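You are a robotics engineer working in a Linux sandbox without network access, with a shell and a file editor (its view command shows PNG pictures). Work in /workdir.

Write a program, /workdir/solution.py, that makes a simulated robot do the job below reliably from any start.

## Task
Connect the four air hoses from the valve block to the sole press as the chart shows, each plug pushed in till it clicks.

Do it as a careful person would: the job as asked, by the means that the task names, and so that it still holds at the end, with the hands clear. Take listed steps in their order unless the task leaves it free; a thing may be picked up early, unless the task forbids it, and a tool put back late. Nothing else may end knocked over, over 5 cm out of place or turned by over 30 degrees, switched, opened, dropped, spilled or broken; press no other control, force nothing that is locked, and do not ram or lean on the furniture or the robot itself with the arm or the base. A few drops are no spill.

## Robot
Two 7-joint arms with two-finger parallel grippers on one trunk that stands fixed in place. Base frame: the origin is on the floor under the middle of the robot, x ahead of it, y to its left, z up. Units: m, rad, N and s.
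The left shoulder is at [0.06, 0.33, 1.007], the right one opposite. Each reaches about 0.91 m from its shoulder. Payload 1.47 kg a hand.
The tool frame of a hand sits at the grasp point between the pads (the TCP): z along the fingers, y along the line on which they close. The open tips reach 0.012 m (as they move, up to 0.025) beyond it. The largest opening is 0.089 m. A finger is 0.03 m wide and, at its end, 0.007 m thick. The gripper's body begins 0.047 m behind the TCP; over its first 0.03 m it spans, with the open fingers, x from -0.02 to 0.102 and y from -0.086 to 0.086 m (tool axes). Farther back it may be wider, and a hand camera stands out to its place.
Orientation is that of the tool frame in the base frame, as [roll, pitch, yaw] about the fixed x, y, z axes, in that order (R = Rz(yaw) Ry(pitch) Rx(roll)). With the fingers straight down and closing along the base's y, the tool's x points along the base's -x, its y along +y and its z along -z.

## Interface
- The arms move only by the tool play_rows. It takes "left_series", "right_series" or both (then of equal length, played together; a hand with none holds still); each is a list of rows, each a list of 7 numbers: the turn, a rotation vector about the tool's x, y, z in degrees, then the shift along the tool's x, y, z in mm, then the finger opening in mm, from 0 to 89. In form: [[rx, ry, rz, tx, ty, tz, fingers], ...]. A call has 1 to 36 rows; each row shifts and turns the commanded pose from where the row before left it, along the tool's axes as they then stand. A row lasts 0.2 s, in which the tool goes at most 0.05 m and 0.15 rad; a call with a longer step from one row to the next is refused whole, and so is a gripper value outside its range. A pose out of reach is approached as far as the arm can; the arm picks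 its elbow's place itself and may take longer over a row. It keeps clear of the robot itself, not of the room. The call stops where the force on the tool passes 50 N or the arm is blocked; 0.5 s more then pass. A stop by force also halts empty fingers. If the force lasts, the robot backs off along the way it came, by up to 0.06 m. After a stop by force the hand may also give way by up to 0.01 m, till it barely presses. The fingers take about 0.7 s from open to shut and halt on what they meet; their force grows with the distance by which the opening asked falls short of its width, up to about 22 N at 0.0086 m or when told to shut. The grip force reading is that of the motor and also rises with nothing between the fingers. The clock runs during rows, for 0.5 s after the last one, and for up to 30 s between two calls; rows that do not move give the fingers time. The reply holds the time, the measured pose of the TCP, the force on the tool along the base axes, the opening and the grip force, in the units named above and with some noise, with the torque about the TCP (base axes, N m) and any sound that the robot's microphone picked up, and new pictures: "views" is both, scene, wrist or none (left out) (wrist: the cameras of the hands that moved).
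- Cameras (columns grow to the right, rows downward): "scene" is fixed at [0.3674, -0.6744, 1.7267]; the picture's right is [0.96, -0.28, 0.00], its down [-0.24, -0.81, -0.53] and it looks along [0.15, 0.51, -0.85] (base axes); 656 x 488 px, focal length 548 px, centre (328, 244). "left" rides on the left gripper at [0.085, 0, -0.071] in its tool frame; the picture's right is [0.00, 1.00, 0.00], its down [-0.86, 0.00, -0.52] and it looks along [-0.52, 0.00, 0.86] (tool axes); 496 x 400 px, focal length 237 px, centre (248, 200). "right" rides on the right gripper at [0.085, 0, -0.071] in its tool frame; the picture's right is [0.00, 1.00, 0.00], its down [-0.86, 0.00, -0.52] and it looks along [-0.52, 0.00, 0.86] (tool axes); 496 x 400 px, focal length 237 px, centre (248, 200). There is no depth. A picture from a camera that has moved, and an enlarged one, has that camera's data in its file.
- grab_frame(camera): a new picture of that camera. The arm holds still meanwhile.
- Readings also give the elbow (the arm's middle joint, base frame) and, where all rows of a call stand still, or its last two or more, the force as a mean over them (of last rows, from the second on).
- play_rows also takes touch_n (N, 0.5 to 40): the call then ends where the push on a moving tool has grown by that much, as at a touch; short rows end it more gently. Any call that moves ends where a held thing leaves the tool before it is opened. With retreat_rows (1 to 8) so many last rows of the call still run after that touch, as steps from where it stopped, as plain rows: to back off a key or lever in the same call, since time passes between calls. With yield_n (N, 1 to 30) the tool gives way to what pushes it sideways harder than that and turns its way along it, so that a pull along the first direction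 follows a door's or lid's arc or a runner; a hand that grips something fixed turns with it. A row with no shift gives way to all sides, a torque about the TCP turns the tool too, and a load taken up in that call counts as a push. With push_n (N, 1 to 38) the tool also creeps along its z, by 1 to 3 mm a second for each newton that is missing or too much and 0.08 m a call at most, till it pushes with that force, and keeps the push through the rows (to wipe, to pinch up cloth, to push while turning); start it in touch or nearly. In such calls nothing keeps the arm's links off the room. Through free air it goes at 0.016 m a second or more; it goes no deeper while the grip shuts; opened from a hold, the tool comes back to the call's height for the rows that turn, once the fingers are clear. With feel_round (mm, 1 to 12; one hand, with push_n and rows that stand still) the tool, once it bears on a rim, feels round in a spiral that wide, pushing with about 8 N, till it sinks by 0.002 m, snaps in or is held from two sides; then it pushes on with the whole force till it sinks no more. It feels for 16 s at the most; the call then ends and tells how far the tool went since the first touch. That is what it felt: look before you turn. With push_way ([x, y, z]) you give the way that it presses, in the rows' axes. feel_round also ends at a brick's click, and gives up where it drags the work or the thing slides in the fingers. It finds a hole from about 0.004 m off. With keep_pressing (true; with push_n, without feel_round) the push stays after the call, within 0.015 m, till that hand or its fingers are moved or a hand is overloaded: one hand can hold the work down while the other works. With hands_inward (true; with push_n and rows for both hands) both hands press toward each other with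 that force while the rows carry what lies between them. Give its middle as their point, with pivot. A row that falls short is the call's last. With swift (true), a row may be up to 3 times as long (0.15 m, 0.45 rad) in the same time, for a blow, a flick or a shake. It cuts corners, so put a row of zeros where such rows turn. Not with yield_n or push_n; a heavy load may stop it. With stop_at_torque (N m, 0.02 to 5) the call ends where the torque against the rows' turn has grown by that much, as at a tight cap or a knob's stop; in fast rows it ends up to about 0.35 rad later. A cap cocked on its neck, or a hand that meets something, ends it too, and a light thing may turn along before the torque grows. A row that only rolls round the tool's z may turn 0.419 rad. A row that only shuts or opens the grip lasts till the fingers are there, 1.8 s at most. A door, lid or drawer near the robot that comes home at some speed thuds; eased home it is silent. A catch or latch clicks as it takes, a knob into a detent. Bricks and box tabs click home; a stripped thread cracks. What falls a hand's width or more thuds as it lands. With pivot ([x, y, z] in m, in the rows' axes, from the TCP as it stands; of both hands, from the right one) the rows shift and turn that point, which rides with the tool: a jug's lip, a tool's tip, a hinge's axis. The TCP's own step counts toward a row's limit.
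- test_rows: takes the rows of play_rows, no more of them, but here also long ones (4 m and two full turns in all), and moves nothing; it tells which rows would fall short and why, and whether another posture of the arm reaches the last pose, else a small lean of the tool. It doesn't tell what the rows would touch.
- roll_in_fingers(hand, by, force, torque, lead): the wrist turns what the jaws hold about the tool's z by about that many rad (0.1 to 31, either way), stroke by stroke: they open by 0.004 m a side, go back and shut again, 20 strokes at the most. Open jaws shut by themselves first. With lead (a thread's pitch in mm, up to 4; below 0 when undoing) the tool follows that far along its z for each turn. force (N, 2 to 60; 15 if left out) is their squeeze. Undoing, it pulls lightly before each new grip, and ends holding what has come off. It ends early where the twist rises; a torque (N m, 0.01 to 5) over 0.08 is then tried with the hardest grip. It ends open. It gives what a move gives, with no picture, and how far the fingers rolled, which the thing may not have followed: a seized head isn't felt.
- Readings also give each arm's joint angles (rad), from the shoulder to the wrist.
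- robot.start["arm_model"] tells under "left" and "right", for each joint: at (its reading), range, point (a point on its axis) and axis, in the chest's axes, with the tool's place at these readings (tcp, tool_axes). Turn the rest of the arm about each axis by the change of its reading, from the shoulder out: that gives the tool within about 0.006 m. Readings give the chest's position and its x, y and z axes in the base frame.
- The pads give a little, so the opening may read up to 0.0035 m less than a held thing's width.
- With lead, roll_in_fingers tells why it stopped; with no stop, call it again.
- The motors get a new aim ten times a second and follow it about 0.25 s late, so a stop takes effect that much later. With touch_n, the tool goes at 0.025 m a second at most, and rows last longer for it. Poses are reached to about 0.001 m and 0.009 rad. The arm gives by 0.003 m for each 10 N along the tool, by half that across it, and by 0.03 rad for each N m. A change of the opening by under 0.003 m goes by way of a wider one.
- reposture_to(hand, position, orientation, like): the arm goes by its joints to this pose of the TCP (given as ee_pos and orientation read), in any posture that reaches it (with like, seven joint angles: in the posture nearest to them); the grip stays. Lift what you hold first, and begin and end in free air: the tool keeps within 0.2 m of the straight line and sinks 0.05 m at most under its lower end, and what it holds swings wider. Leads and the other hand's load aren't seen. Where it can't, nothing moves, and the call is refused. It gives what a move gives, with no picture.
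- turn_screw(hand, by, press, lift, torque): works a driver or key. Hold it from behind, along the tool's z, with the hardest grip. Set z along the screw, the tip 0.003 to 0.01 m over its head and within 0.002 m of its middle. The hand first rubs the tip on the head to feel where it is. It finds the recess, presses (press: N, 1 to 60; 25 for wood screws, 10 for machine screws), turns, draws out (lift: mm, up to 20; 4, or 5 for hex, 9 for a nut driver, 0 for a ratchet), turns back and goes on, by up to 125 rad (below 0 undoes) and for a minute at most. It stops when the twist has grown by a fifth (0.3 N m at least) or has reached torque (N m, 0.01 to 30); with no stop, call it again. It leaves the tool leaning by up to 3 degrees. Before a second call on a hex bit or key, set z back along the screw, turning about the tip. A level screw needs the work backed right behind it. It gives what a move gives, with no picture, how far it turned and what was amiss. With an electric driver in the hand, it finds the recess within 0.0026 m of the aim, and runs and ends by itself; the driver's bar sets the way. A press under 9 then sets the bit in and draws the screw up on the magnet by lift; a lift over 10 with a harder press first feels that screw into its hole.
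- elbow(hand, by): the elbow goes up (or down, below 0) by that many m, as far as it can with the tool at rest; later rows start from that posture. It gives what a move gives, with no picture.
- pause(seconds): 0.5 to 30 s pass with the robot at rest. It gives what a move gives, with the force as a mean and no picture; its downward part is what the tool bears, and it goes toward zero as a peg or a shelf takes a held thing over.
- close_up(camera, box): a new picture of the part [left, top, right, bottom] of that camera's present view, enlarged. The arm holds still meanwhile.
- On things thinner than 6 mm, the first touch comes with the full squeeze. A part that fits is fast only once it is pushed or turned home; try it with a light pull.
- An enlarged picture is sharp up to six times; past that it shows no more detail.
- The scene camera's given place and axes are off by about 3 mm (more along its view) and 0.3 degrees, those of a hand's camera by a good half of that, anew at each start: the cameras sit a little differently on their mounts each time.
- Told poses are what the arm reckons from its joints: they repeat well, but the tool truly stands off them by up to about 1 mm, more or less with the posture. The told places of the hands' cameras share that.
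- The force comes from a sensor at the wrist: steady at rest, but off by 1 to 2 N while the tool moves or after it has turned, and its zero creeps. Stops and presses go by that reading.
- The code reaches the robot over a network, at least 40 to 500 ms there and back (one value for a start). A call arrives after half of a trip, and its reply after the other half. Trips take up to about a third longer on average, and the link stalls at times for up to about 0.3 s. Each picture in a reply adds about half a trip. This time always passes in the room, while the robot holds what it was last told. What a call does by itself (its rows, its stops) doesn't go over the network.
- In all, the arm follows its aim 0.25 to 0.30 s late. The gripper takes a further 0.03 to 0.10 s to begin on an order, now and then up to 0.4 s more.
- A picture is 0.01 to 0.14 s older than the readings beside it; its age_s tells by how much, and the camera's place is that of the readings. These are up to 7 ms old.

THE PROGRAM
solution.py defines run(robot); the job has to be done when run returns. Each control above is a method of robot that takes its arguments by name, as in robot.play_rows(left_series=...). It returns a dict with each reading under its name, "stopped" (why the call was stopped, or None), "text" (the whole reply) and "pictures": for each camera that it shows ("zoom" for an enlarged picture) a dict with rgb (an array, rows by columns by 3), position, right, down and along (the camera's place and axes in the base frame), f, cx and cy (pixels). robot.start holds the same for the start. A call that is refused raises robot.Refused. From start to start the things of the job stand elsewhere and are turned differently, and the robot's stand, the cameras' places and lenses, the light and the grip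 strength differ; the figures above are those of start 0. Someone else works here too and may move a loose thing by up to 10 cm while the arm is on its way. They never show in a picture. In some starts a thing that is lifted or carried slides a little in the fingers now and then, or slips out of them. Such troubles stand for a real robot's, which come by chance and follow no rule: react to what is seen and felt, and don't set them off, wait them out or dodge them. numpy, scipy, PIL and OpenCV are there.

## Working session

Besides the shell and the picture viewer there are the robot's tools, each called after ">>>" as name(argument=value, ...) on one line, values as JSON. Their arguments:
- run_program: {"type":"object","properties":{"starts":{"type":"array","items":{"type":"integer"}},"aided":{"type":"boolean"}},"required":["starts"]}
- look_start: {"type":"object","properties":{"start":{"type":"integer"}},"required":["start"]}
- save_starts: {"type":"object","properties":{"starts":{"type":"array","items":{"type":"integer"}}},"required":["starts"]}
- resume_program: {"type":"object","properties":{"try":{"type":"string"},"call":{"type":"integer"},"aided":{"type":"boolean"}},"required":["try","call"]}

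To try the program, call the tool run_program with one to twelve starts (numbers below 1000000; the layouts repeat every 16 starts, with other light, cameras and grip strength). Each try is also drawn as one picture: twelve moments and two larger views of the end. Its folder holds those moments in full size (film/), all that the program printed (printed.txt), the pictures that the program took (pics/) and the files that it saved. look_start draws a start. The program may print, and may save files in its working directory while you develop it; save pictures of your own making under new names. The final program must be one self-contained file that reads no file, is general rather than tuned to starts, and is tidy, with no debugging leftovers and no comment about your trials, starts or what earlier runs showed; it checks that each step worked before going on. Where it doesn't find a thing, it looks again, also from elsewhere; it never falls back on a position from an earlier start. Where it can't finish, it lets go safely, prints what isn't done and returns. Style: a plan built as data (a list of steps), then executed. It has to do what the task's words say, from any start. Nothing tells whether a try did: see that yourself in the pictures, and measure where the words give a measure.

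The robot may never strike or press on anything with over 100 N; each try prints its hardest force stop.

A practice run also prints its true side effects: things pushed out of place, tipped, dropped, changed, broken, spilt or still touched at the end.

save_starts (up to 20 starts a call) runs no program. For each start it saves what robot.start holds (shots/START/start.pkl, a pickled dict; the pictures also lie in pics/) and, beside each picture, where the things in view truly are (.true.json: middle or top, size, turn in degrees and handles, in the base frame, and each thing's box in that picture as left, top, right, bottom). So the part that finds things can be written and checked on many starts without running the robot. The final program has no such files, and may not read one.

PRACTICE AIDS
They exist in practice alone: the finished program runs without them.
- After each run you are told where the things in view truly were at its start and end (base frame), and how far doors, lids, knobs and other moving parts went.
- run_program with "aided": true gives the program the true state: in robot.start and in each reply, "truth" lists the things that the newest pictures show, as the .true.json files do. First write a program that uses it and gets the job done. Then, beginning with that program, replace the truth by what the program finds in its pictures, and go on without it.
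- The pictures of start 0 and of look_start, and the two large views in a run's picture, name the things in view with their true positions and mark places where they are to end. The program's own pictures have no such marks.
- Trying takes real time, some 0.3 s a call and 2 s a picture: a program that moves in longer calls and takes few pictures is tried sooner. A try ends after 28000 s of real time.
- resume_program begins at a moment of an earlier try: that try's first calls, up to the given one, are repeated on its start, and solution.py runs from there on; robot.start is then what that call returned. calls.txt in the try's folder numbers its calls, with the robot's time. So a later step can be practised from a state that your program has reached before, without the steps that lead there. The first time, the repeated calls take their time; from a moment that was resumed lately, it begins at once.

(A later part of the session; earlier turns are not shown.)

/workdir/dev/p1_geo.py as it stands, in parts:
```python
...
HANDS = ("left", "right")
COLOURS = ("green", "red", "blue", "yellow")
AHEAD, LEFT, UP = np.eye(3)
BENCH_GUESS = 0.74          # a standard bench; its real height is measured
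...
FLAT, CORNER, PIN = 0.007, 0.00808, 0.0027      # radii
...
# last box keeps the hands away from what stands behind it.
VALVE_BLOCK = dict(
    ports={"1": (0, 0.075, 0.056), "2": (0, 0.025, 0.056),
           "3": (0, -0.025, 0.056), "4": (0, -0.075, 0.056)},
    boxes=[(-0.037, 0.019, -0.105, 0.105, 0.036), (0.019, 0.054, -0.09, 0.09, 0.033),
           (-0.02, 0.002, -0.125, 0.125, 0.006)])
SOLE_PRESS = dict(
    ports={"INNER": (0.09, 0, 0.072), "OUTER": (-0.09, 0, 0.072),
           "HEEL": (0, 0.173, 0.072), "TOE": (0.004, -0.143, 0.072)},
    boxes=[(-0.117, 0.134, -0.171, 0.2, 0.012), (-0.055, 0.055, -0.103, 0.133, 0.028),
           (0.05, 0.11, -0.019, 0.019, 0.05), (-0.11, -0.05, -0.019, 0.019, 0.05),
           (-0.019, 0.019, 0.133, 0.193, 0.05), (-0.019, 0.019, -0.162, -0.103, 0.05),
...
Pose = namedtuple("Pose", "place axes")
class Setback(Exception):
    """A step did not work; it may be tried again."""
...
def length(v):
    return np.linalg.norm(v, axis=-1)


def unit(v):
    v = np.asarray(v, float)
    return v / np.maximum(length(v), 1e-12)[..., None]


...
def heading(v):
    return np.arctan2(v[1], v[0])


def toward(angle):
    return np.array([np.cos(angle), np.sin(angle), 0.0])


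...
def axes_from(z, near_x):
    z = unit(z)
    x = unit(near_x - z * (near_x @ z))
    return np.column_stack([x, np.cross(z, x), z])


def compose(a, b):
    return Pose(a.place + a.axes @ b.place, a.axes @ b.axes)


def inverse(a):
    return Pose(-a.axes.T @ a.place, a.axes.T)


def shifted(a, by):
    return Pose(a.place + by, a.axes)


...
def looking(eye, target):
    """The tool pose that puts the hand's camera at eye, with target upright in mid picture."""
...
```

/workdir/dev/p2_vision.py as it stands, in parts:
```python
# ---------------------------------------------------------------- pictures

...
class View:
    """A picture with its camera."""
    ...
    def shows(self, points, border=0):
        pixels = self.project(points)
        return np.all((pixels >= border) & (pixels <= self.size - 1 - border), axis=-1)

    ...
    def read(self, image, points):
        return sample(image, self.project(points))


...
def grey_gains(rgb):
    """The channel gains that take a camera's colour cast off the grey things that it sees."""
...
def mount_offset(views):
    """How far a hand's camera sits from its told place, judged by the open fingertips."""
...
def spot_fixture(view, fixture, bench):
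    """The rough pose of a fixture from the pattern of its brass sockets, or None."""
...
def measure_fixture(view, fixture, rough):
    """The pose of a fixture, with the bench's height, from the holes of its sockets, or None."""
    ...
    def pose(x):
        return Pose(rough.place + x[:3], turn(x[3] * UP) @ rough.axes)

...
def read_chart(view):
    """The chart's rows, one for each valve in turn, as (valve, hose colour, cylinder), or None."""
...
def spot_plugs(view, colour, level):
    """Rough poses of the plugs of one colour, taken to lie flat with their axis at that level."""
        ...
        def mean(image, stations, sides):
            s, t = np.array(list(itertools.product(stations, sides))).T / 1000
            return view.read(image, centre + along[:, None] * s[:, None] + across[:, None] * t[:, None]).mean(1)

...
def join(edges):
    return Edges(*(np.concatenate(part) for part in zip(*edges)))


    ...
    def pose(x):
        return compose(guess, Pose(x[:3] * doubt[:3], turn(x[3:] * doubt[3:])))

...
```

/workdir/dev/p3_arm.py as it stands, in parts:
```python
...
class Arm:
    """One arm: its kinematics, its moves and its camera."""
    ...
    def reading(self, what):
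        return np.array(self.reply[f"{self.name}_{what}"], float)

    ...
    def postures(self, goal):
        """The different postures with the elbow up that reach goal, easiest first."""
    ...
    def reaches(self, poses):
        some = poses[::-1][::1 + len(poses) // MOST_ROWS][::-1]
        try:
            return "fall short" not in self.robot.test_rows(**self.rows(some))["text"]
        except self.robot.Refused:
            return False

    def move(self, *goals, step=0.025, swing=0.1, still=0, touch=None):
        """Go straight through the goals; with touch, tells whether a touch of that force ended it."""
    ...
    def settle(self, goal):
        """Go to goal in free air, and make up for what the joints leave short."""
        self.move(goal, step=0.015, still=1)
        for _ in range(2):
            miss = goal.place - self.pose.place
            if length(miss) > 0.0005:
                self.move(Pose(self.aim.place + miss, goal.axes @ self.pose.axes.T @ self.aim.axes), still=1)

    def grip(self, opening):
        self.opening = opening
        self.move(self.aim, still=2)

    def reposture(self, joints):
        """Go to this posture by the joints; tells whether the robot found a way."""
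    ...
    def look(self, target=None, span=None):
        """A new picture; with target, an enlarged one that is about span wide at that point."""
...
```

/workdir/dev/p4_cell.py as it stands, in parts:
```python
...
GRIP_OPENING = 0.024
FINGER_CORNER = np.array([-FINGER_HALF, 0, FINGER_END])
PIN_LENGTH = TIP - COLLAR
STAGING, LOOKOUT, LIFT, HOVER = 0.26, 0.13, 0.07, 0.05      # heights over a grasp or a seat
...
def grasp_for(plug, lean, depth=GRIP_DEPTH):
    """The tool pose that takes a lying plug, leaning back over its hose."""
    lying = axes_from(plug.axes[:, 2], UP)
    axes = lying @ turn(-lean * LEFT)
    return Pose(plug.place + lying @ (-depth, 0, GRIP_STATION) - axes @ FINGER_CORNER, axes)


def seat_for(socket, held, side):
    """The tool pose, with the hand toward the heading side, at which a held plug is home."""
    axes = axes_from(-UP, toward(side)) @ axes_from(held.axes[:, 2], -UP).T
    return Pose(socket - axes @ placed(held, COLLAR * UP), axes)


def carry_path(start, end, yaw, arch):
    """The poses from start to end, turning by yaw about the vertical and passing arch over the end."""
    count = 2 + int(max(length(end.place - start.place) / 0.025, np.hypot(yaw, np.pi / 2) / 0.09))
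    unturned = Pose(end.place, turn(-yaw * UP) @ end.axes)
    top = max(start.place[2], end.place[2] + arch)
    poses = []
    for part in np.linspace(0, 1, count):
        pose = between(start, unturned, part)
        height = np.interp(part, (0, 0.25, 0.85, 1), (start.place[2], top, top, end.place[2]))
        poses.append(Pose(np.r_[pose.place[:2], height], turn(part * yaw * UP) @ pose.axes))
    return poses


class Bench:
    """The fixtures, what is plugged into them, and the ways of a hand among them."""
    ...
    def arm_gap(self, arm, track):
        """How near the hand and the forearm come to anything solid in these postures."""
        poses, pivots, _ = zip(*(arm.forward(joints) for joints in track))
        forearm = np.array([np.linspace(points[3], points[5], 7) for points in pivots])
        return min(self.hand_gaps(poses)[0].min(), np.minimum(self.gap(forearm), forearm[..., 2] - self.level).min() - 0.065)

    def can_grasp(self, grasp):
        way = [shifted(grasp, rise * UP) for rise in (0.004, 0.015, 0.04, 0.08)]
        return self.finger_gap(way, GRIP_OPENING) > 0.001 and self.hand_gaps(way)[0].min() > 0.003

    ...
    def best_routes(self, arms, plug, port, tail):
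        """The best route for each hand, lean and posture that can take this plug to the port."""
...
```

```bash
cd /workdir; cat > dev/p5_job.py <<'E'

# ---------------------------------------------------------------- the job

Step = namedtuple("Step", "colour port mate")      # mate: the port for the hose's other end

TRIES = 5
HARDEST_PUSH, TEST_PULL = 19.0, 3.0


class Job:
    """What the robot knows of the job, and the actions that its steps are made of."""

    def __init__(self, robot):
        self.robot = robot
        self.arms = [Arm(robot, name) for name in HANDS]
        self.bench = None
        self.last_seen = {colour: [] for colour in COLOURS}

    # Getting about.

    def nearest_arms(self, point):
        return sorted(self.arms, key=lambda arm: length(arm.shoulder - point))

    def travel(self, arm, postures):
        """Take the first of the postures that the arm can get to without sweeping over the bench."""
        for joints in postures:
            if self.bench is None or self.bench.arm_gap(arm, np.linspace(arm.joints, joints, 15)[1:]) > 0.03:
                if arm.reposture(joints):
                    return True
        return False

    def park(self, arm):
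        """Put the hand aside, where its camera overlooks the bench."""
        out = np.sign(arm.shoulder[1])
        rest = looking(np.array([0.38, out * 0.47, 1.24]), np.array([0.43, out * 0.28, BENCH_GUESS]))
        if length(arm.pose.place - rest.place) > 0.02 and not self.travel(arm, arm.postures(rest)):
            arm.move(Pose((arm.aim.place + rest.place) / 2, arm.aim.axes))
            if not self.travel(arm, arm.postures(rest)):
                raise Setback(f"the {arm.name} hand finds no way aside")

    def withdraw(self, arm):
        """Open the fingers, back out along them and park."""
        if arm.opening < GRIP_OPENING:
            arm.grip(GRIP_OPENING)
        if arm.pose.place[2] < self.bench.level + STAGING:
            back = shifted(arm.aim, -0.06 * arm.aim.axes[:, 2])
            inward = toward(heading(arm.shoulder - back.place)) * max(0, length(back.place - arm.shoulder) - 0.55)
            arm.move(back, shifted(back, inward / 2 + max(0, self.bench.level + STAGING + 0.02 - back.place[2]) * UP), step=0.035)
        self.park(arm)

    def look_from(self, eye, target, span):
        arm, other = self.nearest_arms(eye)
        self.park(other)
        if not self.travel(arm, arm.postures(looking(eye, target))):
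            return None
        return arm.look(target, span)

    # Looking the job over.

    def survey(self):
        """Measure the fixtures and return the chart's rows."""
        views = []
        for arm in self.arms:
            self.park(arm)
            pair = [View(arm.first_shot, arm.gains), arm.look()]
            offset = mount_offset(pair)
            arm.offset = np.zeros(3) if offset is None else offset
            views += pair[::-1]
        scene = self.robot.start["pictures"]["scene"]
        views.append(View(scene, grey_gains(scene["rgb"])))
        valves, press = self.find_fixture(VALVE_BLOCK, views), self.find_fixture(SOLE_PRESS, views)
        self.bench = Bench(valves, press)
        middle = (valves.place + press.place) / 2
        for aside, span in ((0.03, 0.65), (0.15, 0.9), (-0.15, 0.9), (0.35, 1.0), (-0.35, 1.0)):
            view = self.look_from(middle + (-0.13, aside, 0.42), middle + (0.3, aside, 0.13), span)
            rows = view and read_chart(view)
            if rows:
                return rows
        raise Setback("the chart can't be read")

    def find_fixture(self, fixture, views):
        more = (self.look_from(np.array([0.5, y, 1.2]), np.array([0.65, y, BENCH_GUESS]), 0.8) for y in (0.1, -0.2, 0.35, -0.45))
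        for view in itertools.chain(views, filter(None, more)):
            rough = spot_fixture(view, fixture, BENCH_GUESS)
            close = rough and self.look_from(rough.place + (-0.09, 0, 0.41), rough.place + 0.06 * UP, 0.47)
            exact = close and measure_fixture(close, fixture, spot_fixture(close, fixture, BENCH_GUESS) or rough)
            if exact:
                return exact
        raise Setback(f"the {fixture['name']} isn't to be seen")

    def loose_plugs(self, view, colour, level):
        """The plugs of this colour in a view, without the sockets and what is seated in them."""
        posts = np.array([port + rise * UP for name, port in self.bench.ports.items() for rise in (-0.01, 0, 0.02)
                          if (self.bench.plugged.get(name) == colour if rise > 0 else colour == "yellow")])
        middle = posts.mean(0) if len(posts) else self.bench.ports["HEEL"]
        return [plug for plug in spot_plugs(view, colour, level)
                if length(plug.place - self.bench.ports["HEEL"]) < 0.75
                and np.all(length(np.cross(posts.reshape(-1, 3) - view.eye, unit(plug.place - view.eye))) > 0.011)]

    def bench_views(self, near):
        """Pictures of the bench: from the parked hands, then from over each part of it."""
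        heel = self.bench.ports["HEEL"]
        front, back = ([np.array([heel[0] + x, y, self.bench.level]) for y in (0.36, 0.01, -0.36)] for x in (-0.19, 0.05))
        for spot in near + front + back:
            yield self.nearest_arms(spot)[0].look(spot, 0.5)
        for spot in front + back:
            yield self.look_from(spot + (-0.06, 0, 0.44), spot, 0.5)

    def find_plugs(self, colour):
        """The loose plugs of one hose."""
        wanted = 2 - list(self.bench.plugged.values()).count(colour)
        for arm in self.arms:
            self.park(arm)
        found = []
        for view in filter(None, self.bench_views([plug.place for plug in self.last_seen[colour]])):
            for plug in self.loose_plugs(view, colour, self.bench.level + FLAT):
                if view.shows(plug.place, 25) and all(length(plug.place - other.place) > 0.03 for other in found):
                    found.append(plug)
            if len(found) >= wanted:
                break
        for arm in self.arms:
            self.park(arm)
        self.last_seen[colour] = found[:wanted]
        return found[:wanted]

    def plan(self, rows):
        """Two steps for each hose, from the press outward, so that no hand reaches over a hose to
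        a valve. That end goes first which drags the other end less."""
        ports, steps = self.bench.ports, []
        for valve, colour, cylinder in sorted(rows, key=lambda row: length(ports[row[0]] - ports["HEEL"])):
            pair = [Step(colour, valve, cylinder), Step(colour, cylinder, valve)]
            ends = self.ends_for(pair[0], self.find_plugs(colour))
            if len(ends) == 2 and length(ends[1].place - ports[valve]) > length(ends[0].place - ports[cylinder]) + 0.02:
                pair.reverse()
            steps += pair
        return steps

    def ends_for(self, step, plugs):
        """The plugs with the one first that lies more toward this step's port."""
        return sorted(plugs, key=lambda plug: plug.place @ (self.bench.ports[step.mate] - self.bench.ports[step.port]))

    # Taking a plug.

    def measure_plug(self, arm, colour, guess, span):
        view = arm.look(guess.place, span)
        plugs = self.loose_plugs(view, colour, guess.place[2])
        plug = plugs and fit_plug(view, colour, min(plugs, key=lambda plug: length(plug.place - guess.place)))
        if not plug:
            raise Setback(f"the {colour} plug isn't where it was seen")
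        return plug

    def take(self, arm, colour, plug, lean):
        """Grip a plug; returns its pose in the hand and how far past its axis the fingers reach."""
        for _ in range(3):
            arm.move(shifted(grasp_for(plug, lean), LIFT * UP), shifted(grasp_for(plug, lean), 0.03 * UP), still=1)
            before, plug = plug, self.measure_plug(arm, colour, plug, 0.11)
            if length(plug.place - before.place) < 0.012:
                break
        grasp = grasp_for(plug, lean)
        if not self.bench.can_grasp(grasp):
            raise Setback(f"there is no room for the fingers at the {colour} plug")
        arm.settle(shifted(grasp, 0.017 * UP))
        if arm.move(shifted(arm.aim, -0.021 * UP), step=0.0015, touch=3):
            arm.move(shifted(arm.aim, 0.001 * UP))
        arm.grip(0)
        if not arm.holding:
            raise Setback(f"the fingers missed the {colour} plug")
        held = self.measure_held(arm, colour, compose(inverse(arm.pose), plug), arm.look(plug.place, 0.09))
        return held, grip_depth(held)

    def measure_held(self, arm, colour, held, view):
        plug = fit_plug(view, colour, compose(arm.pose, in_pads(held)), held=True)
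        return compose(inverse(arm.pose), plug) if plug else in_pads(held)

    def carry(self, arm, colour, poses):
        arm.move(*poses, step=0.03, swing=0.12, still=1)
        if not arm.holding:
            raise Setback(f"the {colour} plug slipped out of the fingers")

    # Plugging it in.

    def line_up(self, arm, step, held, side):
        """Bring the pin just over the socket; returns the socket's place and the plug's pose in the hand."""
        known = Pose(self.bench.ports[step.port], np.eye(3))
        socket, views = known, []
        for gap, span in ((HOVER - PIN_LENGTH, 0.15), (0.007, 0.105)):
            self.carry(arm, step.colour, [shifted(seat_for(socket.place, held, side), (gap + PIN_LENGTH) * UP)])
            views.append(arm.look(socket.place + (gap / 2 + 0.012) * UP, span))
            held = self.measure_held(arm, step.colour, held, views[-1])
            seen, support = fit_shape(views, "brass", socket_outline, known, (0.002,) * 3 + (1e-4,) * 3, (0.004, 0.002, 0.001))
            socket = seen if support > 0.35 else socket
        return socket.place, held

    def push(self, arm, seat):
        """Push the plug down, giving way to side forces. Returns whether it clicked, and how far
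        the hand stayed short of the seat."""
        arm.settle(shifted(seat, (PIN_LENGTH + 0.002) * UP))
        arm.move(arm.aim, still=2)
        free, inward = arm.force, toward(heading(arm.shoulder - seat.place))
        by, clicked = -0.005 * UP, False
        for _ in range(22):
            arm.move(shifted(arm.aim, by), step=0.0025, still=2)
            load, short = arm.force - free, arm.pose.place[2] - seat.place[2]
            clicked = "snap" in str(arm.reply.get("heard"))
            if clicked or not arm.holding or short < -0.004 or load[2] > (6 if short > 0.0075 else HARDEST_PUSH):
                break
            by = np.r_[np.clip(0.00035 * load[:2], -0.001, 0.001), -0.0015] + 0.0004 * inward * (load[2] > 1.5)
        self.ease(arm, free, 0)
        return clicked, short

    def ease(self, arm, free, pull):
        """Take the load off the hand, down to an upward pull."""
        inward = toward(heading(arm.shoulder - arm.pose.place))
        for _ in range(4):
            load = arm.force - free + pull * UP
            if length(load) < 1.5:
                break
            arm.move(shifted(arm.aim, load * (0.0003, 0.0003, 0.0006) - 0.00016 * load[2] * inward), step=0.004, still=2)

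    def connect(self, step):
        """Take one end of a hose to its port and push it home."""
        ends = self.ends_for(step, self.find_plugs(step.colour))
        if not ends:
            raise Setback(f"no loose {step.colour} plug is to be seen")
        plug, self.last_seen[step.colour] = ends[0], ends[1:]
        tail = ends[1].place if len(ends) > 1 else self.bench.ports[step.mate]
        routes = self.bench.best_routes(self.arms, plug, step.port, tail)
        route = next((route for route in routes if self.travel(route.arm, [route.joints])), None)
        if route is None:
            raise Setback(f"no hand can take the {step.colour} plug as it lies")
        arm = route.arm
        try:
            arm.opening = GRIP_OPENING
            arm.move(shifted(grasp_for(plug, route.lean), LOOKOUT * UP - 0.04 * plug.axes[:, 2]), still=1)
            plug = self.measure_plug(arm, step.colour, plug, 0.22)
            held, depth = self.take(arm, step.colour, plug, route.lean)
            carries = self.bench.carries(arm.aim, held, step.port, tail)
            routes = self.bench.routes(arm, arm.joints, route.lean, carries) if carries else []
            route = next((route for route in routes if arm.reaches(route.poses)), None)
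            if route is None:
                raise Setback(f"the {arm.name} hand can't bring the {step.colour} plug to {step.port}")
            self.carry(arm, step.colour, route.poses)
            socket, held = self.line_up(arm, step, held, route.side)
            clicked, short = self.push(arm, seat_for(socket, held, route.side))
            if not clicked:
                raise Setback(f"the {step.colour} plug didn't click into {step.port}")
            self.bench.plugged[step.port] = step.colour
        finally:
            self.withdraw(arm)


def run(robot):
    job = Job(robot)
    try:
        steps = job.plan(job.survey())
    except (Setback, robot.Refused) as trouble:
        print(f"No hose is connected: {trouble}.")
        return
    for step in steps:
        for _ in range(TRIES):
            try:
                job.connect(step)
            except (Setback, robot.Refused) as trouble:
                print(f"{step.colour} to {step.port}: {trouble}")
            if step.port in job.bench.plugged:
                break
    missing = [f"{step.colour} to {step.port}" for step in steps if step.port not in job.bench.plugged]
    print("Not done: " + ", ".join(missing) if missing else "All four hoses are connected.")
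E
python - <<'E'
s=open('/workdir/dev/p1_geo.py').read()
s=s.replace('VALVE_BLOCK = dict(\n','VALVE_BLOCK = dict(\n    name="valve block",\n').replace('SOLE_PRESS = dict(\n','SOLE_PRESS = dict(\n    name="sole press",\n')
open('/workdir/dev/p1_geo.py','w').write(s)
s=open('/workdir/dev/p4_cell.py').read()
s=s.replace('''def carry_path(''','''def in_pads(held):
    """A plug's pose in the hand once the pads have squeezed it into their middle."""
    return Pose(held.place * (1, 0, 1), axes_from(held.axes[:, 2] * (1, 0, 1), held.axes[:, 0]))


def grip_depth(held):
    """How far the fingers' corner reaches past a held plug's axis."""
    return (held.place - FINGER_CORNER) @ axes_from(held.axes[:, 2], -UP)[:, 0]


def carry_path(''')
open('/workdir/dev/p4_cell.py','w').write(s)
E
cat > dev/hook.py <<'E'


# ======== DEV HOOK
import time, functools, pickle, traceback
np.set_printoptions(precision=4, suppress=True, linewidth=200)
def _f(x):
    if isinstance(x, Pose): return 'P(%s z=%s)' % (x.place, x.axes[:, 2].round(3))
    if isinstance(x, Route): return 'R(%s c%.1f l%d s%d)' % (x.arm.name, x.cost, round(np.degrees(x.lean)), round(np.degrees(x.side)))
    if isinstance(x, Arm): return x.name
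    if isinstance(x, View): return 'view'
    if isinstance(x, (list, tuple)): return '[' + ', '.join(_f(y) for y in x[:4]) + ']'
    if isinstance(x, (float, np.floating)): return '%.4f' % x
    return str(x)
class _Link:
    n = 0; clock = 0; detail = False
    def __init__(s, r): s.r = r; s.start = r.start; s.Refused = r.Refused
    def __getattr__(s, k):
        def call(**a):
            _Link.n += 1
            try: r = getattr(s.r, k)(**a)
            except s.Refused as e: print('   #%d REFUSED' % _Link.n, k, e); raise
            _Link.clock = r.get('clock', _Link.clock)
            if r.get('stopped') or r.get('heard') or 'short' in r['text']:
                print('   #%d' % _Link.n, k, r.get('stopped'), 'HEARD %s' % r['heard'] if r.get('heard') else '', [l for l in r['text'].split('\n') if 'short' in l])
            return r
        return call
def _trace(owner, name, args=()):
    f = getattr(owner, name) if owner else globals()[name]
    @functools.wraps(f)
    def g(*a, **k):
        r = f(*a, **k)
        print('  #%d t=%.0f' % (_Link.n, _Link.clock), name, *[_f(a[i]) for i in args], '->', _f(r)); return r
    setattr(owner, name, g) if owner else globals().__setitem__(name, g)
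for _n, _a in dict(survey=(), find_fixture=(), find_plugs=(1,), measure_plug=(2,), take=(), measure_held=(), line_up=(), push=(), lay_aside=(), seat_gap=(), regrip=(), inspect=()).items():
    if hasattr(Job, _n): _trace(Job, _n, _a)
_trace(Bench, 'best_routes'); _trace(None, 'mount_offset')
_LOG = []
_fs = fit_shape
def fit_shape(views, colour, *a):
    r = _fs(views, colour, *a); _S.append(round(float(r[1]), 2))
    if colour == 'brass': print('     socket', r[0].place, _S.pop()); _LOG.append(('socket', _Link.n, a[1], r[0], views[-1].eye, views[-1].axes))
    return r
_S = []
_fp = fit_plug
def fit_plug(view, colour, guess, *a, **k):
    _S.clear(); r = _fp(view, colour, guess, *a, **k); print('     supports', _S); _LOG.append(('plug', _Link.n, guess, r, view.eye, view.axes, colour, a, k)); return r
_mv = Arm.move
def _move(s, *g, **k):
    r = _mv(s, *g, **k)
    if _Link.detail:
        print('      aim-pose', ((s.aim.place - s.pose.place) * 1000).round(1), 'pos', s.pose.place, 'F', s.force, 'w', s.reading('grip_width'), s.reading('grip_force'))
        _LOG.append(('move', _Link.n, s.name, tuple(s.aim), tuple(s.pose), s.joints, s.force, s.reading('torque')))
    return r
Arm.move = _move
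_gr = Arm.grip
def _grip(s, o):
    _gr(s, o); print('   #%d grip' % _Link.n, s.name, o, s.pose.place, 'w', s.reading('grip_width'), s.reading('grip_force'), 'q', s.joints.round(2))
Arm.grip = _grip
_pu = Job.push
def _push(s, *a):
    _Link.detail = True; _LOG.append(('push', _Link.n))
    try: return _pu(s, *a)
    finally: _Link.detail = False
Job.push = _push
_co = Job.connect
def _connect(s, step):
    print('#%d t=%.0f STEP' % (_Link.n, _Link.clock), tuple(step))
    _LOG.append(('state', _Link.n, [tuple(p) for _, p in s.bench.fixtures], dict(s.bench.plugged), [(a.gains, a.offset) for a in s.arms], tuple(step)))
    return _co(s, step)
Job.connect = _connect
_run = run
def run(robot):
    t = time.time()
    try: _run(_Link(robot))
    finally:
        print('calls', _Link.n, 'clock', _Link.clock, 'real %.0f' % (time.time() - t))
        pickle.dump([[tuple(y) if isinstance(y, Pose) else y for y in x] for x in _LOG], open('log.pkl', 'wb'))
E
cat > dev/build.sh <<'E'
#!/bin/bash
cd /workdir
cat dev/p1_geo.py > solution.py; echo >> solution.py; cat dev/p2_vision.py >> solution.py; echo >> solution.py; cat dev/p3_arm.py dev/p4_cell.py dev/p5_job.py >> solution.py
for x in "$@"; do cat dev/$x.py >> solution.py; done
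python -c "import ast;ast.parse(open('solution.py').read())"; wc -l solution.py
E
chmod +x dev/build.sh; sed -i 's/^TRIES = 5/TRIES = 2/' dev/p5_job.py; bash dev/build.sh hook
```

```text
1231 solution.py
```

>>> run_program(starts=[0])

```text
start 0: the program ran to its end; ended at 466 s after 326 calls; force stops 0; side effects: press red hose a on the floor; press red hose b on the floor; picture: runs/012_start0/film.png
truly, at the start (base frame, m): green air hose middle [0.513, 0.108, 0.743]; green hose plug middle [0.475, 0.364, 0.747], turned -6.0 degrees; green hose plug middle [0.55, -0.151, 0.747], turned -8.0 degrees; red air hose middle [0.566, 0.103, 0.743]; red hose plug middle [0.566, 0.3, 0.747], turned -139.0 degrees; red hose plug middle [0.565, -0.095, 0.747], turned -127.0 degrees; blue air hose middle [0.48, 0.001, 0.743]; blue hose plug middle [0.534, 0.293, 0.747], turned 176.0 degrees; blue hose plug middle [0.456, -0.293, 0.747], turned 148.0 degrees; yellow air hose middle [0.523, -0.271, 0.743]; yellow hose plug middle [0.506, -0.064, 0.747], turned -132.0 degrees; yellow hose plug middle [0.539, -0.479, 0.747], turned -146.0 degrees
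truly, at the end (base frame, m): green air hose middle [0.733, 0.026, 0.871]; green hose plug middle [0.654, 0.239, 0.811], turned -40.0 degrees; green hose plug middle [0.8, -0.19, 0.826], turned -159.0 degrees; red air hose middle [0.376, 0.565, 0.026]; red hose plug middle [0.227, 0.512, 0.008], turned -35.0 degrees; red hose plug middle [0.396, 0.499, 0.008], turned -120.0 degrees; blue air hose middle [0.705, -0.1, 0.85]; blue hose plug middle [0.654, 0.139, 0.81], turned -60.0 degrees; blue hose plug middle [0.714, -0.333, 0.827], turned -150.0 degrees; yellow air hose middle [0.654, -0.047, 0.903]; yellow hose plug middle [0.654, 0.09, 0.811], turned -81.0 degrees; yellow hose plug middle [0.621, -0.189, 0.828], turned -120.0 degrees
 [ 0.8    -0.19    0.8126] 0.94
     supports [0.67, 0.67, 0.58, 0.67, 0.62, 0.63, 0.7, 0.57, 0.59, 0.1, 0.06, 0.1, 0.39, 0.55, 0.55, 0.12, 0.08, 0.09, 0.14, 0.1, 0.1, 0.23, 0.15, 0.18, 0.38, 0.67, 0.67]
  #304 t=431 measure_held -> P([-0.0141 -0.      0.0172] z=[0.726 0.01  0.688])
     socket [ 0.7997 -0.1902  0.8127] 0.54
  #304 t=431 line_up -> [[ 0.7997 -0.1902  0.8127], P([-0.0141 -0.      0.0172] z=[0.726 0.01  0.688])]
      aim-pose [ 1.3 -0.   1.1] pos [ 0.7777 -0.1979  0.8437] F [0.2 0.5 0.5] w 0.0161 21.5
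      aim-pose [ 0.5 -0.   0.7] pos [ 0.7797 -0.1979  0.8452] F [0.  0.2 0.5] w 0.0161 21.4
      aim-pose [-0.1 -0.1  0.5] pos [ 0.7796 -0.1978  0.845 ] F [-0.1  0.6  0.1] w 0.0161 21.6
      aim-pose [-0.1 -0.1  0.5] pos [ 0.7796 -0.1978  0.845 ] F [-0.04  0.58  0.29] w 0.0161 22.2
      aim-pose [ 1.   0.1 -0.7] pos [ 0.7785 -0.198   0.8412] F [-1.29  0.46  2.31] w 0.0161 22.1
      aim-pose [ 0.2 -0.  -1.7] pos [ 0.7784 -0.198   0.8407] F [-0.72  0.27  3.4 ] w 0.0161 21.8
      aim-pose [-0.1 -0.2 -2.7] pos [ 0.7781 -0.198   0.8402] F [1.51 0.97 3.97] w 0.0161 21.9
      aim-pose [ 0.1 -0.3 -2.9] pos [ 0.7781 -0.1979  0.8389] F [-0.5   0.9   4.96] w 0.0161 21.7
      aim-pose [-0.4 -0.2 -3.9] pos [ 0.778  -0.1979  0.8384] F [0.07 0.81 6.11] w 0.0161 21.9
      aim-pose [-1.   0.1 -5.2] pos [ 0.7782 -0.1982  0.8382] F [-0.47  0.51  7.29] w 0.0161 21.8
      aim-pose [-1.3 -0.  -6.5] pos [ 0.778  -0.1982  0.838 ] F [0.77 0.56 8.07] w 0.0161 21.5
      aim-pose [-1.5 -0.1 -7.5] pos [ 0.7781 -0.1982  0.8375] F [0.27 0.55 9.02] w 0.0161 22.2
      aim-pose [-1.8 -0.2 -8.6] pos [ 0.7781 -0.1982  0.8371] F [-0.76  0.34 10.2 ] w 0.0161 22.1
      aim-pose [ -2.   -0.3 -10. ] pos [ 0.7777 -0.1982  0.837 ] F [-0.34  0.79 10.91] w 0.0161 22.1
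      aim-pose [ -2.7  -0.4 -10.9] pos [ 0.7779 -0.1981  0.8364] F [ 0.54  0.57 12.1 ] w 0.0161 22.4
   #320 play_rows None HEARD snap []
      aim-pose [-2.6 -0.4 -8.6] pos [ 0.7776 -0.1982  0.8326] F [2.86 1.17 9.94] w 0.0161 21.7
      aim-pose [-0.5  0.1 -3. ] pos [ 0.7779 -0.1982  0.8328] F [0.9  0.92 5.32] w 0.0161 21.5
      aim-pose [ 0.4  0.2 -0.2] pos [ 0.778  -0.1981  0.833 ] F [-0.26  0.37  3.13] w 0.0161 22.1
      aim-pose [0.5 0.  1.5] pos [ 0.7783 -0.1979  0.833 ] F [ 0.97  0.42 -0.75] w 0.0161 22.1
  #323 t=456 push -> [True, -0.0002]
   #324 grip right 0.024 [ 0.7787 -0.1983  0.8339] w 0.0236 0.0 q [-0.07  0.79  0.4   1.7   0.71 -0.15  2.13]
Not done: red to HEEL
calls 326 clock 465.6 real 404
```

```bash
cd /workdir; grep -v "aim-pose" runs/012_start0/printed.txt | cut -c1-230
```

```text
  #2 t=3 mount_offset -> None
  #4 t=6 mount_offset -> [ 0.001  -0.0008 -0.0017]
  #6 t=10 find_fixture -> P([0.652  0.1645 0.7449] z=[0. 0. 1.])
  #9 t=16 find_fixture -> P([ 0.7095 -0.1895  0.7411] z=[0. 0. 1.])
  #12 t=23 survey -> [[1, green, INNER], [2, red, HEEL], [3, blue, TOE], [4, yellow, OUTER]]
  #16 t=28 find_plugs yellow -> [P([ 0.5058 -0.0782  0.75  ] z=[0.035 0.999 0.   ]), P([ 0.5376 -0.4736  0.75  ] z=[ 0.105 -0.995  0.   ])]
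  #18 t=28 find_plugs blue -> [P([0.5316 0.2865 0.75  ] z=[0.174 0.985 0.   ]), P([ 0.4529 -0.2978  0.75  ] z=[-0.105 -0.995  0.   ])]
  #20 t=28 find_plugs red -> [P([0.5659 0.2934 0.75  ] z=[-0.035  0.999  0.   ]), P([ 0.5645 -0.0985  0.75  ] z=[ 0.035 -0.999  0.   ])]
  #22 t=28 find_plugs green -> [P([0.4733 0.3579 0.75  ] z=[0.105 0.995 0.   ]), P([ 0.5488 -0.1542  0.75  ] z=[-0.105 -0.995  0.   ])]
#22 t=28 STEP ('yellow', 'OUTER', '4')
  #24 t=28 find_plugs yellow -> [P([ 0.5061 -0.0648  0.75  ] z=[-0.035  0.999  0.   ]), P([ 0.5377 -0.4734  0.75  ] z=[ 0.105 -0.995  0.   ])]
  #24 t=28 best_routes -> [R(right c1.3 l45 s240), R(right c6.2 l45 s220)]
     supports [0.92]
  #27 t=36 measure_plug yellow -> P([ 0.5383 -0.4743  0.7468] z=[ 0.069 -0.997  0.045])
     supports [0.86]
  #29 t=39 measure_plug yellow -> P([ 0.5379 -0.4742  0.747 ] z=[ 0.079 -0.996  0.045])
   #32 play_rows stopped in row 15 (right hand): the force on the tool changed by as much as was asked; the commanded pose now lies on the row's line, as far along as the tool got  []
   #34 grip right 0 [ 0.5378 -0.4693  0.7689] w 0.0161 21.6 q [ 0.14  0.5  -0.16  2.14 -1.15  0.85  2.45]
     supports [0.57, 0.57, 0.49, 0.52, 0.47, 0.52, 0.52, 0.37, 0.57, 0.14, 0.23, 0.14, 0.26, 0.31, 0.22, 0.3, 0.24, 0.14, 0.15, 0.14, 0.2, 0.08, 0.15, 0.09, 0.14, 0.3, 0.25]
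  #35 t=47 measure_held -> P([-0.0136  0.0019  0.0193] z=[0.75  0.003 0.661])
  #35 t=47 take -> [P([-0.0136  0.0019  0.0193] z=[0.75  0.003 0.661]), 0.0051]
     supports [0.39, 0.4, 0.37, 0.23, 0.17, 0.24, 0.28, 0.22, 0.26, 0.07, 0.1, 0.1, 0.08, 0.15, 0.14, 0.09, 0.15, 0.06, 0.12, 0.18, 0.14, 0.09, 0.19, 0.11, 0.13, 0.12, 0.1]
  #39 t=54 measure_held -> P([-0.0136  0.      0.0193] z=[0.75  0.    0.661])
     socket [ 0.6207 -0.188   0.8118] 0.72
     supports [0.54, 0.59, 0.51, 0.46, 0.38, 0.55, 0.23, 0.24, 0.23, 0.18, 0.13, 0.13, 0.18, 0.2, 0.2, 0.12, 0.16, 0.12, 0.14, 0.06, 0.06, 0.09, 0.09, 0.13, 0.15, 0.17, 0.27]
  #41 t=56 measure_held -> P([-0.0136  0.0005  0.0181] z=[ 0.71  -0.002  0.704])
     socket [ 0.6195 -0.1901  0.8128] 0.61
  #41 t=56 line_up -> [[ 0.6195 -0.1901  0.8128], P([-0.0136  0.0005  0.0181] z=[ 0.71  -0.002  0.704])]
   #53 play_rows None HEARD snap []
  #56 t=75 push -> [True, 0.0014]
   #57 grip right 0.024 [ 0.6086 -0.2097  0.8359] w 0.0236 0.1 q [-0.17  0.36  0.25  2.14  1.3   0.58  1.02]
#59 t=82 STEP ('yellow', '4', 'OUTER')
  #60 t=82 find_plugs yellow -> [P([ 0.504  -0.0061  0.75  ] z=[-0.978  0.208  0.   ])]
  #60 t=82 best_routes -> [R(right c2.3 l53 s160)]
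     supports [0.94]
  #63 t=88 measure_plug yellow -> P([ 0.5011 -0.007   0.747 ] z=[-0.988  0.139  0.059])
     supports [0.84]
  #65 t=90 measure_plug yellow -> P([ 0.502  -0.0069  0.7463] z=[-0.988  0.149  0.036])
   #68 play_rows stopped in row 15 (right hand): the force on the tool changed by as much as was asked; the commanded pose now lies on the row's line, as far along as the tool got  []
   #70 grip right 0 [ 0.5031 -0.0068  0.7702] w 0.0161 21.8 q [ 0.4   0.99  0.11  1.16  0.29  1.56 -2.59]
     supports [0.35, 0.47, 0.46, 0.32, 0.31, 0.15, 0.28, 0.4, 0.49, 0.17, 0.16, 0.19, 0.32, 0.33, 0.28, 0.12, 0.11, 0.1, 0.14, 0.08, 0.09, 0.26, 0.15, 0.2, 0.22, 0.38, 0.52]
  #71 t=98 measure_held -> P([-0.0134  0.0003  0.0186] z=[ 0.817 -0.008  0.577])
  #71 t=98 take -> [P([-0.0134  0.0003  0.0186] z=[ 0.817 -0.008  0.577]), 0.0060]
     supports [0.45, 0.45, 0.33, 0.28, 0.28, 0.27, 0.22, 0.19, 0.23, 0.15, 0.18, 0.23, 0.17, 0.13, 0.15, 0.16, 0.13, 0.22, 0.16, 0.14, 0.1, 0.24, 0.17, 0.14, 0.28, 0.2, 0.23]
  #75 t=105 measure_held -> P([-0.0143 -0.0002  0.0183] z=[ 0.785 -0.008  0.62 ])
     socket [0.6534 0.0899 0.7968] 0.9
     supports [0.53, 0.57, 0.38, 0.57, 0.28, 0.35, 0.53, 0.3, 0.32, 0.06, 0.1, 0.06, 0.08, 0.12, 0.09, 0.1, 0.17, 0.06, 0.14, 0.1, 0.07, 0.17, 0.14, 0.08, 0.47, 0.25, 0.23]
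  #77 t=107 measure_held -> P([-0.0146 -0.0003  0.0193] z=[ 0.79  -0.007  0.614])
     socket [0.6525 0.0904 0.8012] 0.72
  #77 t=107 line_up -> [[0.6525 0.0904 0.8012], P([-0.0146 -0.0003  0.0193] z=[ 0.79  -0.007  0.614])]
   #95 play_rows None HEARD snap []
  #99 t=135 push -> [True, -0.0041]
   #100 grip right 0.024 [0.6313 0.0982 0.8162] w 0.0239 0.0 q [ 1.18  0.94 -0.5   1.43 -0.79  0.69 -1.26]
#102 t=142 STEP ('blue', '3', 'TOE')
  #104 t=142 find_plugs blue -> [P([0.5316 0.2864 0.75  ] z=[0.174 0.985 0.   ]), P([ 0.4563 -0.2851  0.75  ] z=[-0.174 -0.985  0.   ])]
  #104 t=142 best_routes -> [R(left c1.1 l45 s120)]
     supports [0.94]
  #107 t=149 measure_plug blue -> P([0.532  0.2863 0.7564] z=[0.189 0.982 0.011])
     supports [0.89]
  #109 t=151 measure_plug blue -> P([0.5324 0.2868 0.7533] z=[0.184 0.983 0.016])
   #114 grip left 0 [0.5312 0.282  0.7716] w 0.0161 21.8 q [ 0.38  0.52  0.03  2.06 -0.96  1.05  2.5 ]
     supports [0.87]
  #115 t=160 measure_held -> P([-0.0101 -0.0004  0.0167] z=[0.7   0.008 0.714])
  #115 t=160 take -> [P([-0.0101 -0.0004  0.0167] z=[0.7   0.008 0.714]), 0.0092]
     supports [0.91]
  #119 t=167 measure_held -> P([-0.0126 -0.0005  0.0177] z=[0.732 0.008 0.681])
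     socket [0.6512 0.1432 0.7992] 0.9
     supports [0.77, 0.79, 0.78, 0.78, 0.54, 0.75, 0.77, 0.58, 0.56, 0.78, 0.09, 0.08, 0.54, 0.26, 0.52, 0.11, 0.1, 0.1, 0.15, 0.12, 0.09, 0.17, 0.16, 0.21, 0.16, 0.57, 0.23]
  #121 t=168 measure_held -> P([-0.0125 -0.0003  0.0174] z=[0.725 0.004 0.688])
     socket [0.6524 0.1415 0.7982] 0.49
  #121 t=168 line_up -> [[0.6524 0.1415 0.7982], P([-0.0125 -0.0003  0.0174] z=[0.725 0.004 0.688])]
   #135 play_rows None HEARD snap []
  #139 t=192 push -> [True, 0.0003]
   #140 grip left 0.024 [0.642  0.1615 0.82  ] w 0.0236 0.0 q [-0.31  0.55  0.53  2.    1.2   0.4   1.1 ]
#142 t=199 STEP ('blue', 'TOE', '3')
  #143 t=199 find_plugs blue -> [P([ 0.4554 -0.2838  0.75  ] z=[-0.105 -0.995  0.   ])]
  #143 t=199 best_routes -> [R(right c1.0 l45 s210)]
     supports [0.96]
  #146 t=206 measure_plug blue -> P([ 0.4549 -0.2868  0.7517] z=[-0.047 -0.999 -0.001])
     supports [0.97]
  #148 t=208 measure_plug blue -> P([ 0.4548 -0.2874  0.7485] z=[-0.046 -0.999  0.011])
   #151 play_rows stopped in row 15 (right hand): the force on the tool changed by as much as was asked; the commanded pose now lies on the row's line, as far along as the tool got  []
   #153 grip right 0 [ 0.4552 -0.2833  0.7692] w 0.0161 21.6 q [ 0.43  0.44  0.03  2.19 -0.78  1.12  2.65]
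     supports [0.92]
  #154 t=216 measure_held -> P([-0.0124  0.0004  0.0177] z=[ 0.709 -0.003  0.705])
  #154 t=216 take -> [P([-0.0124  0.0004  0.0177] z=[ 0.709 -0.003  0.705]), 0.0068]
     supports [0.8, 0.8, 0.71, 0.79, 0.8, 0.67, 0.79, 0.75, 0.62, 0.08, 0.08, 0.19, 0.55, 0.63, 0.27, 0.09, 0.07, 0.07, 0.14, 0.09, 0.08, 0.11, 0.07, 0.11, 0.32, 0.71, 0.78]
  #158 t=224 measure_held -> P([-0.0132 -0.0003  0.0177] z=[0.71  0.005 0.704])
     socket [ 0.7147 -0.3325  0.8119] 0.67
     supports [0.83]
  #160 t=225 measure_held -> P([-0.0129 -0.0001  0.0175] z=[0.708 0.003 0.706])
     socket [ 0.7175 -0.3313  0.8105] 0.33
  #160 t=225 line_up -> [[ 0.7147 -0.3325  0.8119], P([-0.0129 -0.0001  0.0175] z=[0.708 0.003 0.706])]
   #172 play_rows None HEARD snap []
  #176 t=246 push -> [True, 0.0013]
   #177 grip right 0.024 [ 0.6955 -0.3439  0.8367] w 0.0236 0.0 q [-0.28  0.51  0.25  1.94  1.45  0.31  1.18]
#179 t=254 STEP ('red', '2', 'HEEL')
  #181 t=254 find_plugs red -> [P([0.5658 0.2928 0.75  ] z=[0.035 0.999 0.   ]), P([ 0.5654 -0.0859  0.75  ] z=[-0.035 -0.999  0.   ])]
  #181 t=254 best_routes -> [R(left c1.0 l45 s120)]
     supports [0.96]
  #184 t=260 measure_plug red -> P([0.5661 0.2931 0.7562] z=[ 0.008  1.    -0.001])
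     supports [0.94]
  #186 t=262 measure_plug red -> P([0.5661 0.2939 0.7537] z=[0.006 1.    0.01 ])
   #191 grip left 0 [0.5664 0.2898 0.7712] w 0.0161 21.4 q [ 0.45  0.65 -0.1   1.84 -0.76  1.13  2.42]
     supports [0.92]
  #192 t=271 measure_held -> P([-0.0103 -0.0001  0.0156] z=[ 0.711 -0.002  0.703])
  #192 t=271 take -> [P([-0.0103 -0.0001  0.0156] z=[ 0.711 -0.002  0.703]), 0.0099]
     supports [0.85]
  #196 t=278 measure_held -> P([-0.0134  0.0001  0.0168] z=[ 0.739 -0.003  0.674])
     socket [0.6516 0.1934 0.7994] 0.89
     supports [0.89]
  #198 t=279 measure_held -> P([-0.0133 -0.0003  0.0166] z=[ 0.735 -0.006  0.677])
     socket [0.6523 0.1922 0.7986] 0.43
  #198 t=279 line_up -> [[0.6523 0.1922 0.7986], P([-0.0133 -0.0003  0.0166] z=[ 0.735 -0.006  0.677])]
   #210 play_rows None HEARD snap []
  #212 t=297 push -> [True, 0.0010]
   #213 grip left 0.024 [0.6418 0.2109 0.8198] w 0.0239 0.2 q [-0.26  0.5   0.34  2.02  1.28  0.56  0.98]
#215 t=304 STEP ('red', 'HEEL', '2')
  #216 t=304 find_plugs red -> [P([ 0.5737 -0.0827  0.75  ] z=[-0.438 -0.899  0.   ])]
  #216 t=304 best_routes -> [R(left c5.0 l53 s200)]
     supports [0.97]
  #219 t=311 measure_plug red -> P([ 0.5697 -0.0887  0.7607] z=[-0.386 -0.91  -0.15 ])
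     supports [0.95]
  #221 t=313 measure_plug red -> P([ 0.5692 -0.0901  0.7571] z=[-0.391 -0.91  -0.138])
   #226 grip left 0 [ 0.568  -0.0936  0.7757] w 0.0161 21.6 q [ 0.47  0.85  0.12  1.42  0.55  0.87 -1.79]
     supports [0.86]
  #227 t=322 measure_held -> P([-0.0122  0.0004  0.0148] z=[ 0.807 -0.004  0.591])
  #227 t=322 take -> [P([-0.0122  0.0004  0.0148] z=[ 0.807 -0.004  0.591]), 0.0097]
     supports [0.67, 0.69, 0.67, 0.68, 0.68, 0.52, 0.67, 0.5, 0.54, 0.68, 0.37, 0.21, 0.27, 0.67, 0.51, 0.41, 0.24, 0.22, 0.15, 0.1, 0.14, 0.26, 0.24, 0.25, 0.32, 0.45, 0.51]
  #231 t=329 measure_held -> P([-0.0145  0.0002  0.0162] z=[ 0.825 -0.002  0.564])
     socket [ 0.7079 -0.018   0.8126] 0.89
     supports [0.72, 0.73, 0.73, 0.73, 0.58, 0.34, 0.72, 0.73, 0.53, 0.27, 0.59, 0.2, 0.25, 0.47, 0.43, 0.09, 0.1, 0.09, 0.18, 0.07, 0.25, 0.25, 0.32, 0.36, 0.3, 0.33, 0.55]
  #233 t=330 measure_held -> P([-0.0141  0.0003  0.0158] z=[ 0.818 -0.004  0.575])
     socket [ 0.7071 -0.0183  0.8129] 0.6
  #233 t=330 line_up -> [[ 0.7071 -0.0183  0.8129], P([-0.0141  0.0003  0.0158] z=[ 0.818 -0.004  0.575])]
  #242 t=342 push -> [False, 0.0093]
   #243 grip left 0.024 [ 0.6876 -0.0257  0.8391] w 0.0236 0.0 q [ 1.09  0.89 -0.58  1.51 -0.87  0.55 -1.3 ]
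   #245 reposture_to None HEARD pop, thud, thud, thud, thud []
red to HEEL: the red plug didn't click into HEEL
#245 t=349 STEP ('red', 'HEEL', '2')
  #247 t=349 find_plugs red -> [P([ 0.7341 -0.3079  0.75  ] z=[1. 0. 0.])]
  #247 t=349 best_routes -> []
red to HEEL: no hand can take the red plug as it lies
#247 t=349 STEP ('green', '1', 'INNER')
  #249 t=349 find_plugs green -> [P([0.4719 0.3596 0.75  ] z=[0.105 0.995 0.   ]), P([ 0.5511 -0.1422  0.75  ] z=[-0.035 -0.999  0.   ])]
  #249 t=349 best_routes -> [R(left c1.1 l45 s140)]
     supports [0.93]
  #252 t=356 measure_plug green -> P([0.4728 0.3589 0.7563] z=[0.114 0.993 0.031])
     supports [0.94]
  #254 t=359 measure_plug green -> P([0.4728 0.3594 0.7532] z=[0.12  0.993 0.004])
   #259 grip left 0 [0.4723 0.3553 0.7716] w 0.0161 21.4 q [ 0.41  0.35 -0.15  2.35 -1.01  0.9   2.56]
     supports [0.87]
  #260 t=367 measure_held -> P([-0.0102 -0.0001  0.0162] z=[ 0.718 -0.009  0.696])
  #260 t=367 take -> [P([-0.0102 -0.0001  0.0162] z=[ 0.718 -0.009  0.696]), 0.0095]
     supports [0.83]
  #264 t=374 measure_held -> P([-0.014  -0.      0.0179] z=[ 0.736 -0.001  0.677])
     socket [0.6515 0.2413 0.7984] 0.93
     supports [0.83]
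  #266 t=376 measure_held -> P([-0.0132  0.0001  0.017 ] z=[ 0.731 -0.001  0.682])
     socket [0.6517 0.2412 0.7982] 0.62
  #266 t=376 line_up -> [[0.6517 0.2412 0.7982], P([-0.0132  0.0001  0.017 ] z=[ 0.731 -0.001  0.682])]
   #278 play_rows None HEARD snap []
  #282 t=397 push -> [True, 0.0005]
   #283 grip left 0.024 [0.635  0.2552 0.8197] w 0.0239 0.0 q [-0.04  0.4   0.12  2.12  1.74  0.42  0.89]
#285 t=404 STEP ('green', 'INNER', '1')
  #286 t=404 find_plugs green -> [P([ 0.5516 -0.1559  0.75  ] z=[-0.105 -0.995  0.   ])]
  #286 t=404 best_routes -> [R(right c3.4 l45 s200)]
     supports [0.94]
  #289 t=411 measure_plug green -> P([ 0.551  -0.1598  0.7493] z=[-0.092 -0.995  0.029])
     supports [0.92]
  #291 t=413 measure_plug green -> P([ 0.5505 -0.1601  0.7483] z=[-0.09  -0.996  0.02 ])
   #295 play_rows stopped in row 15 (right hand): the force on the tool changed by as much as was asked; the commanded pose now lies on the row's line, as far along as the tool got  []
   #297 grip right 0 [ 0.5515 -0.1571  0.7694] w 0.0161 22.0 q [ 0.67  0.84 -0.1   1.49 -0.53  1.4   2.49]
     supports [0.9]
  #298 t=422 measure_held -> P([-0.0135  0.0005  0.017 ] z=[0.711 0.006 0.703])
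  #298 t=422 take -> [P([-0.0135  0.0005  0.017 ] z=[0.711 0.006 0.703]), 0.0067]
     supports [0.41, 0.4, 0.39, 0.31, 0.33, 0.4, 0.32, 0.33, 0.41, 0.34, 0.14, 0.36, 0.35, 0.33, 0.4, 0.12, 0.1, 0.09, 0.14, 0.08, 0.1, 0.1, 0.08, 0.11, 0.19, 0.25, 0.38]
  #302 t=430 measure_held -> P([-0.0135  0.      0.017 ] z=[0.711 0.    0.703])
     socket [ 0.8    -0.19    0.8126] 0.94
     supports [0.67, 0.67, 0.58, 0.67, 0.62, 0.63, 0.7, 0.57, 0.59, 0.1, 0.06, 0.1, 0.39, 0.55, 0.55, 0.12, 0.08, 0.09, 0.14, 0.1, 0.1, 0.23, 0.15, 0.18, 0.38, 0.67, 0.67]
  #304 t=431 measure_held -> P([-0.0141 -0.      0.0172] z=[0.726 0.01  0.688])
     socket [ 0.7997 -0.1902  0.8127] 0.54
  #304 t=431 line_up -> [[ 0.7997 -0.1902  0.8127], P([-0.0141 -0.      0.0172] z=[0.726 0.01  0.688])]
   #320 play_rows None HEARD snap []
  #323 t=456 push -> [True, -0.0002]
   #324 grip right 0.024 [ 0.7787 -0.1983  0.8339] w 0.0236 0.0 q [-0.07  0.79  0.4   1.7   0.71 -0.15  2.13]
Not done: red to HEEL
calls 326 clock 465.6 real 404
```

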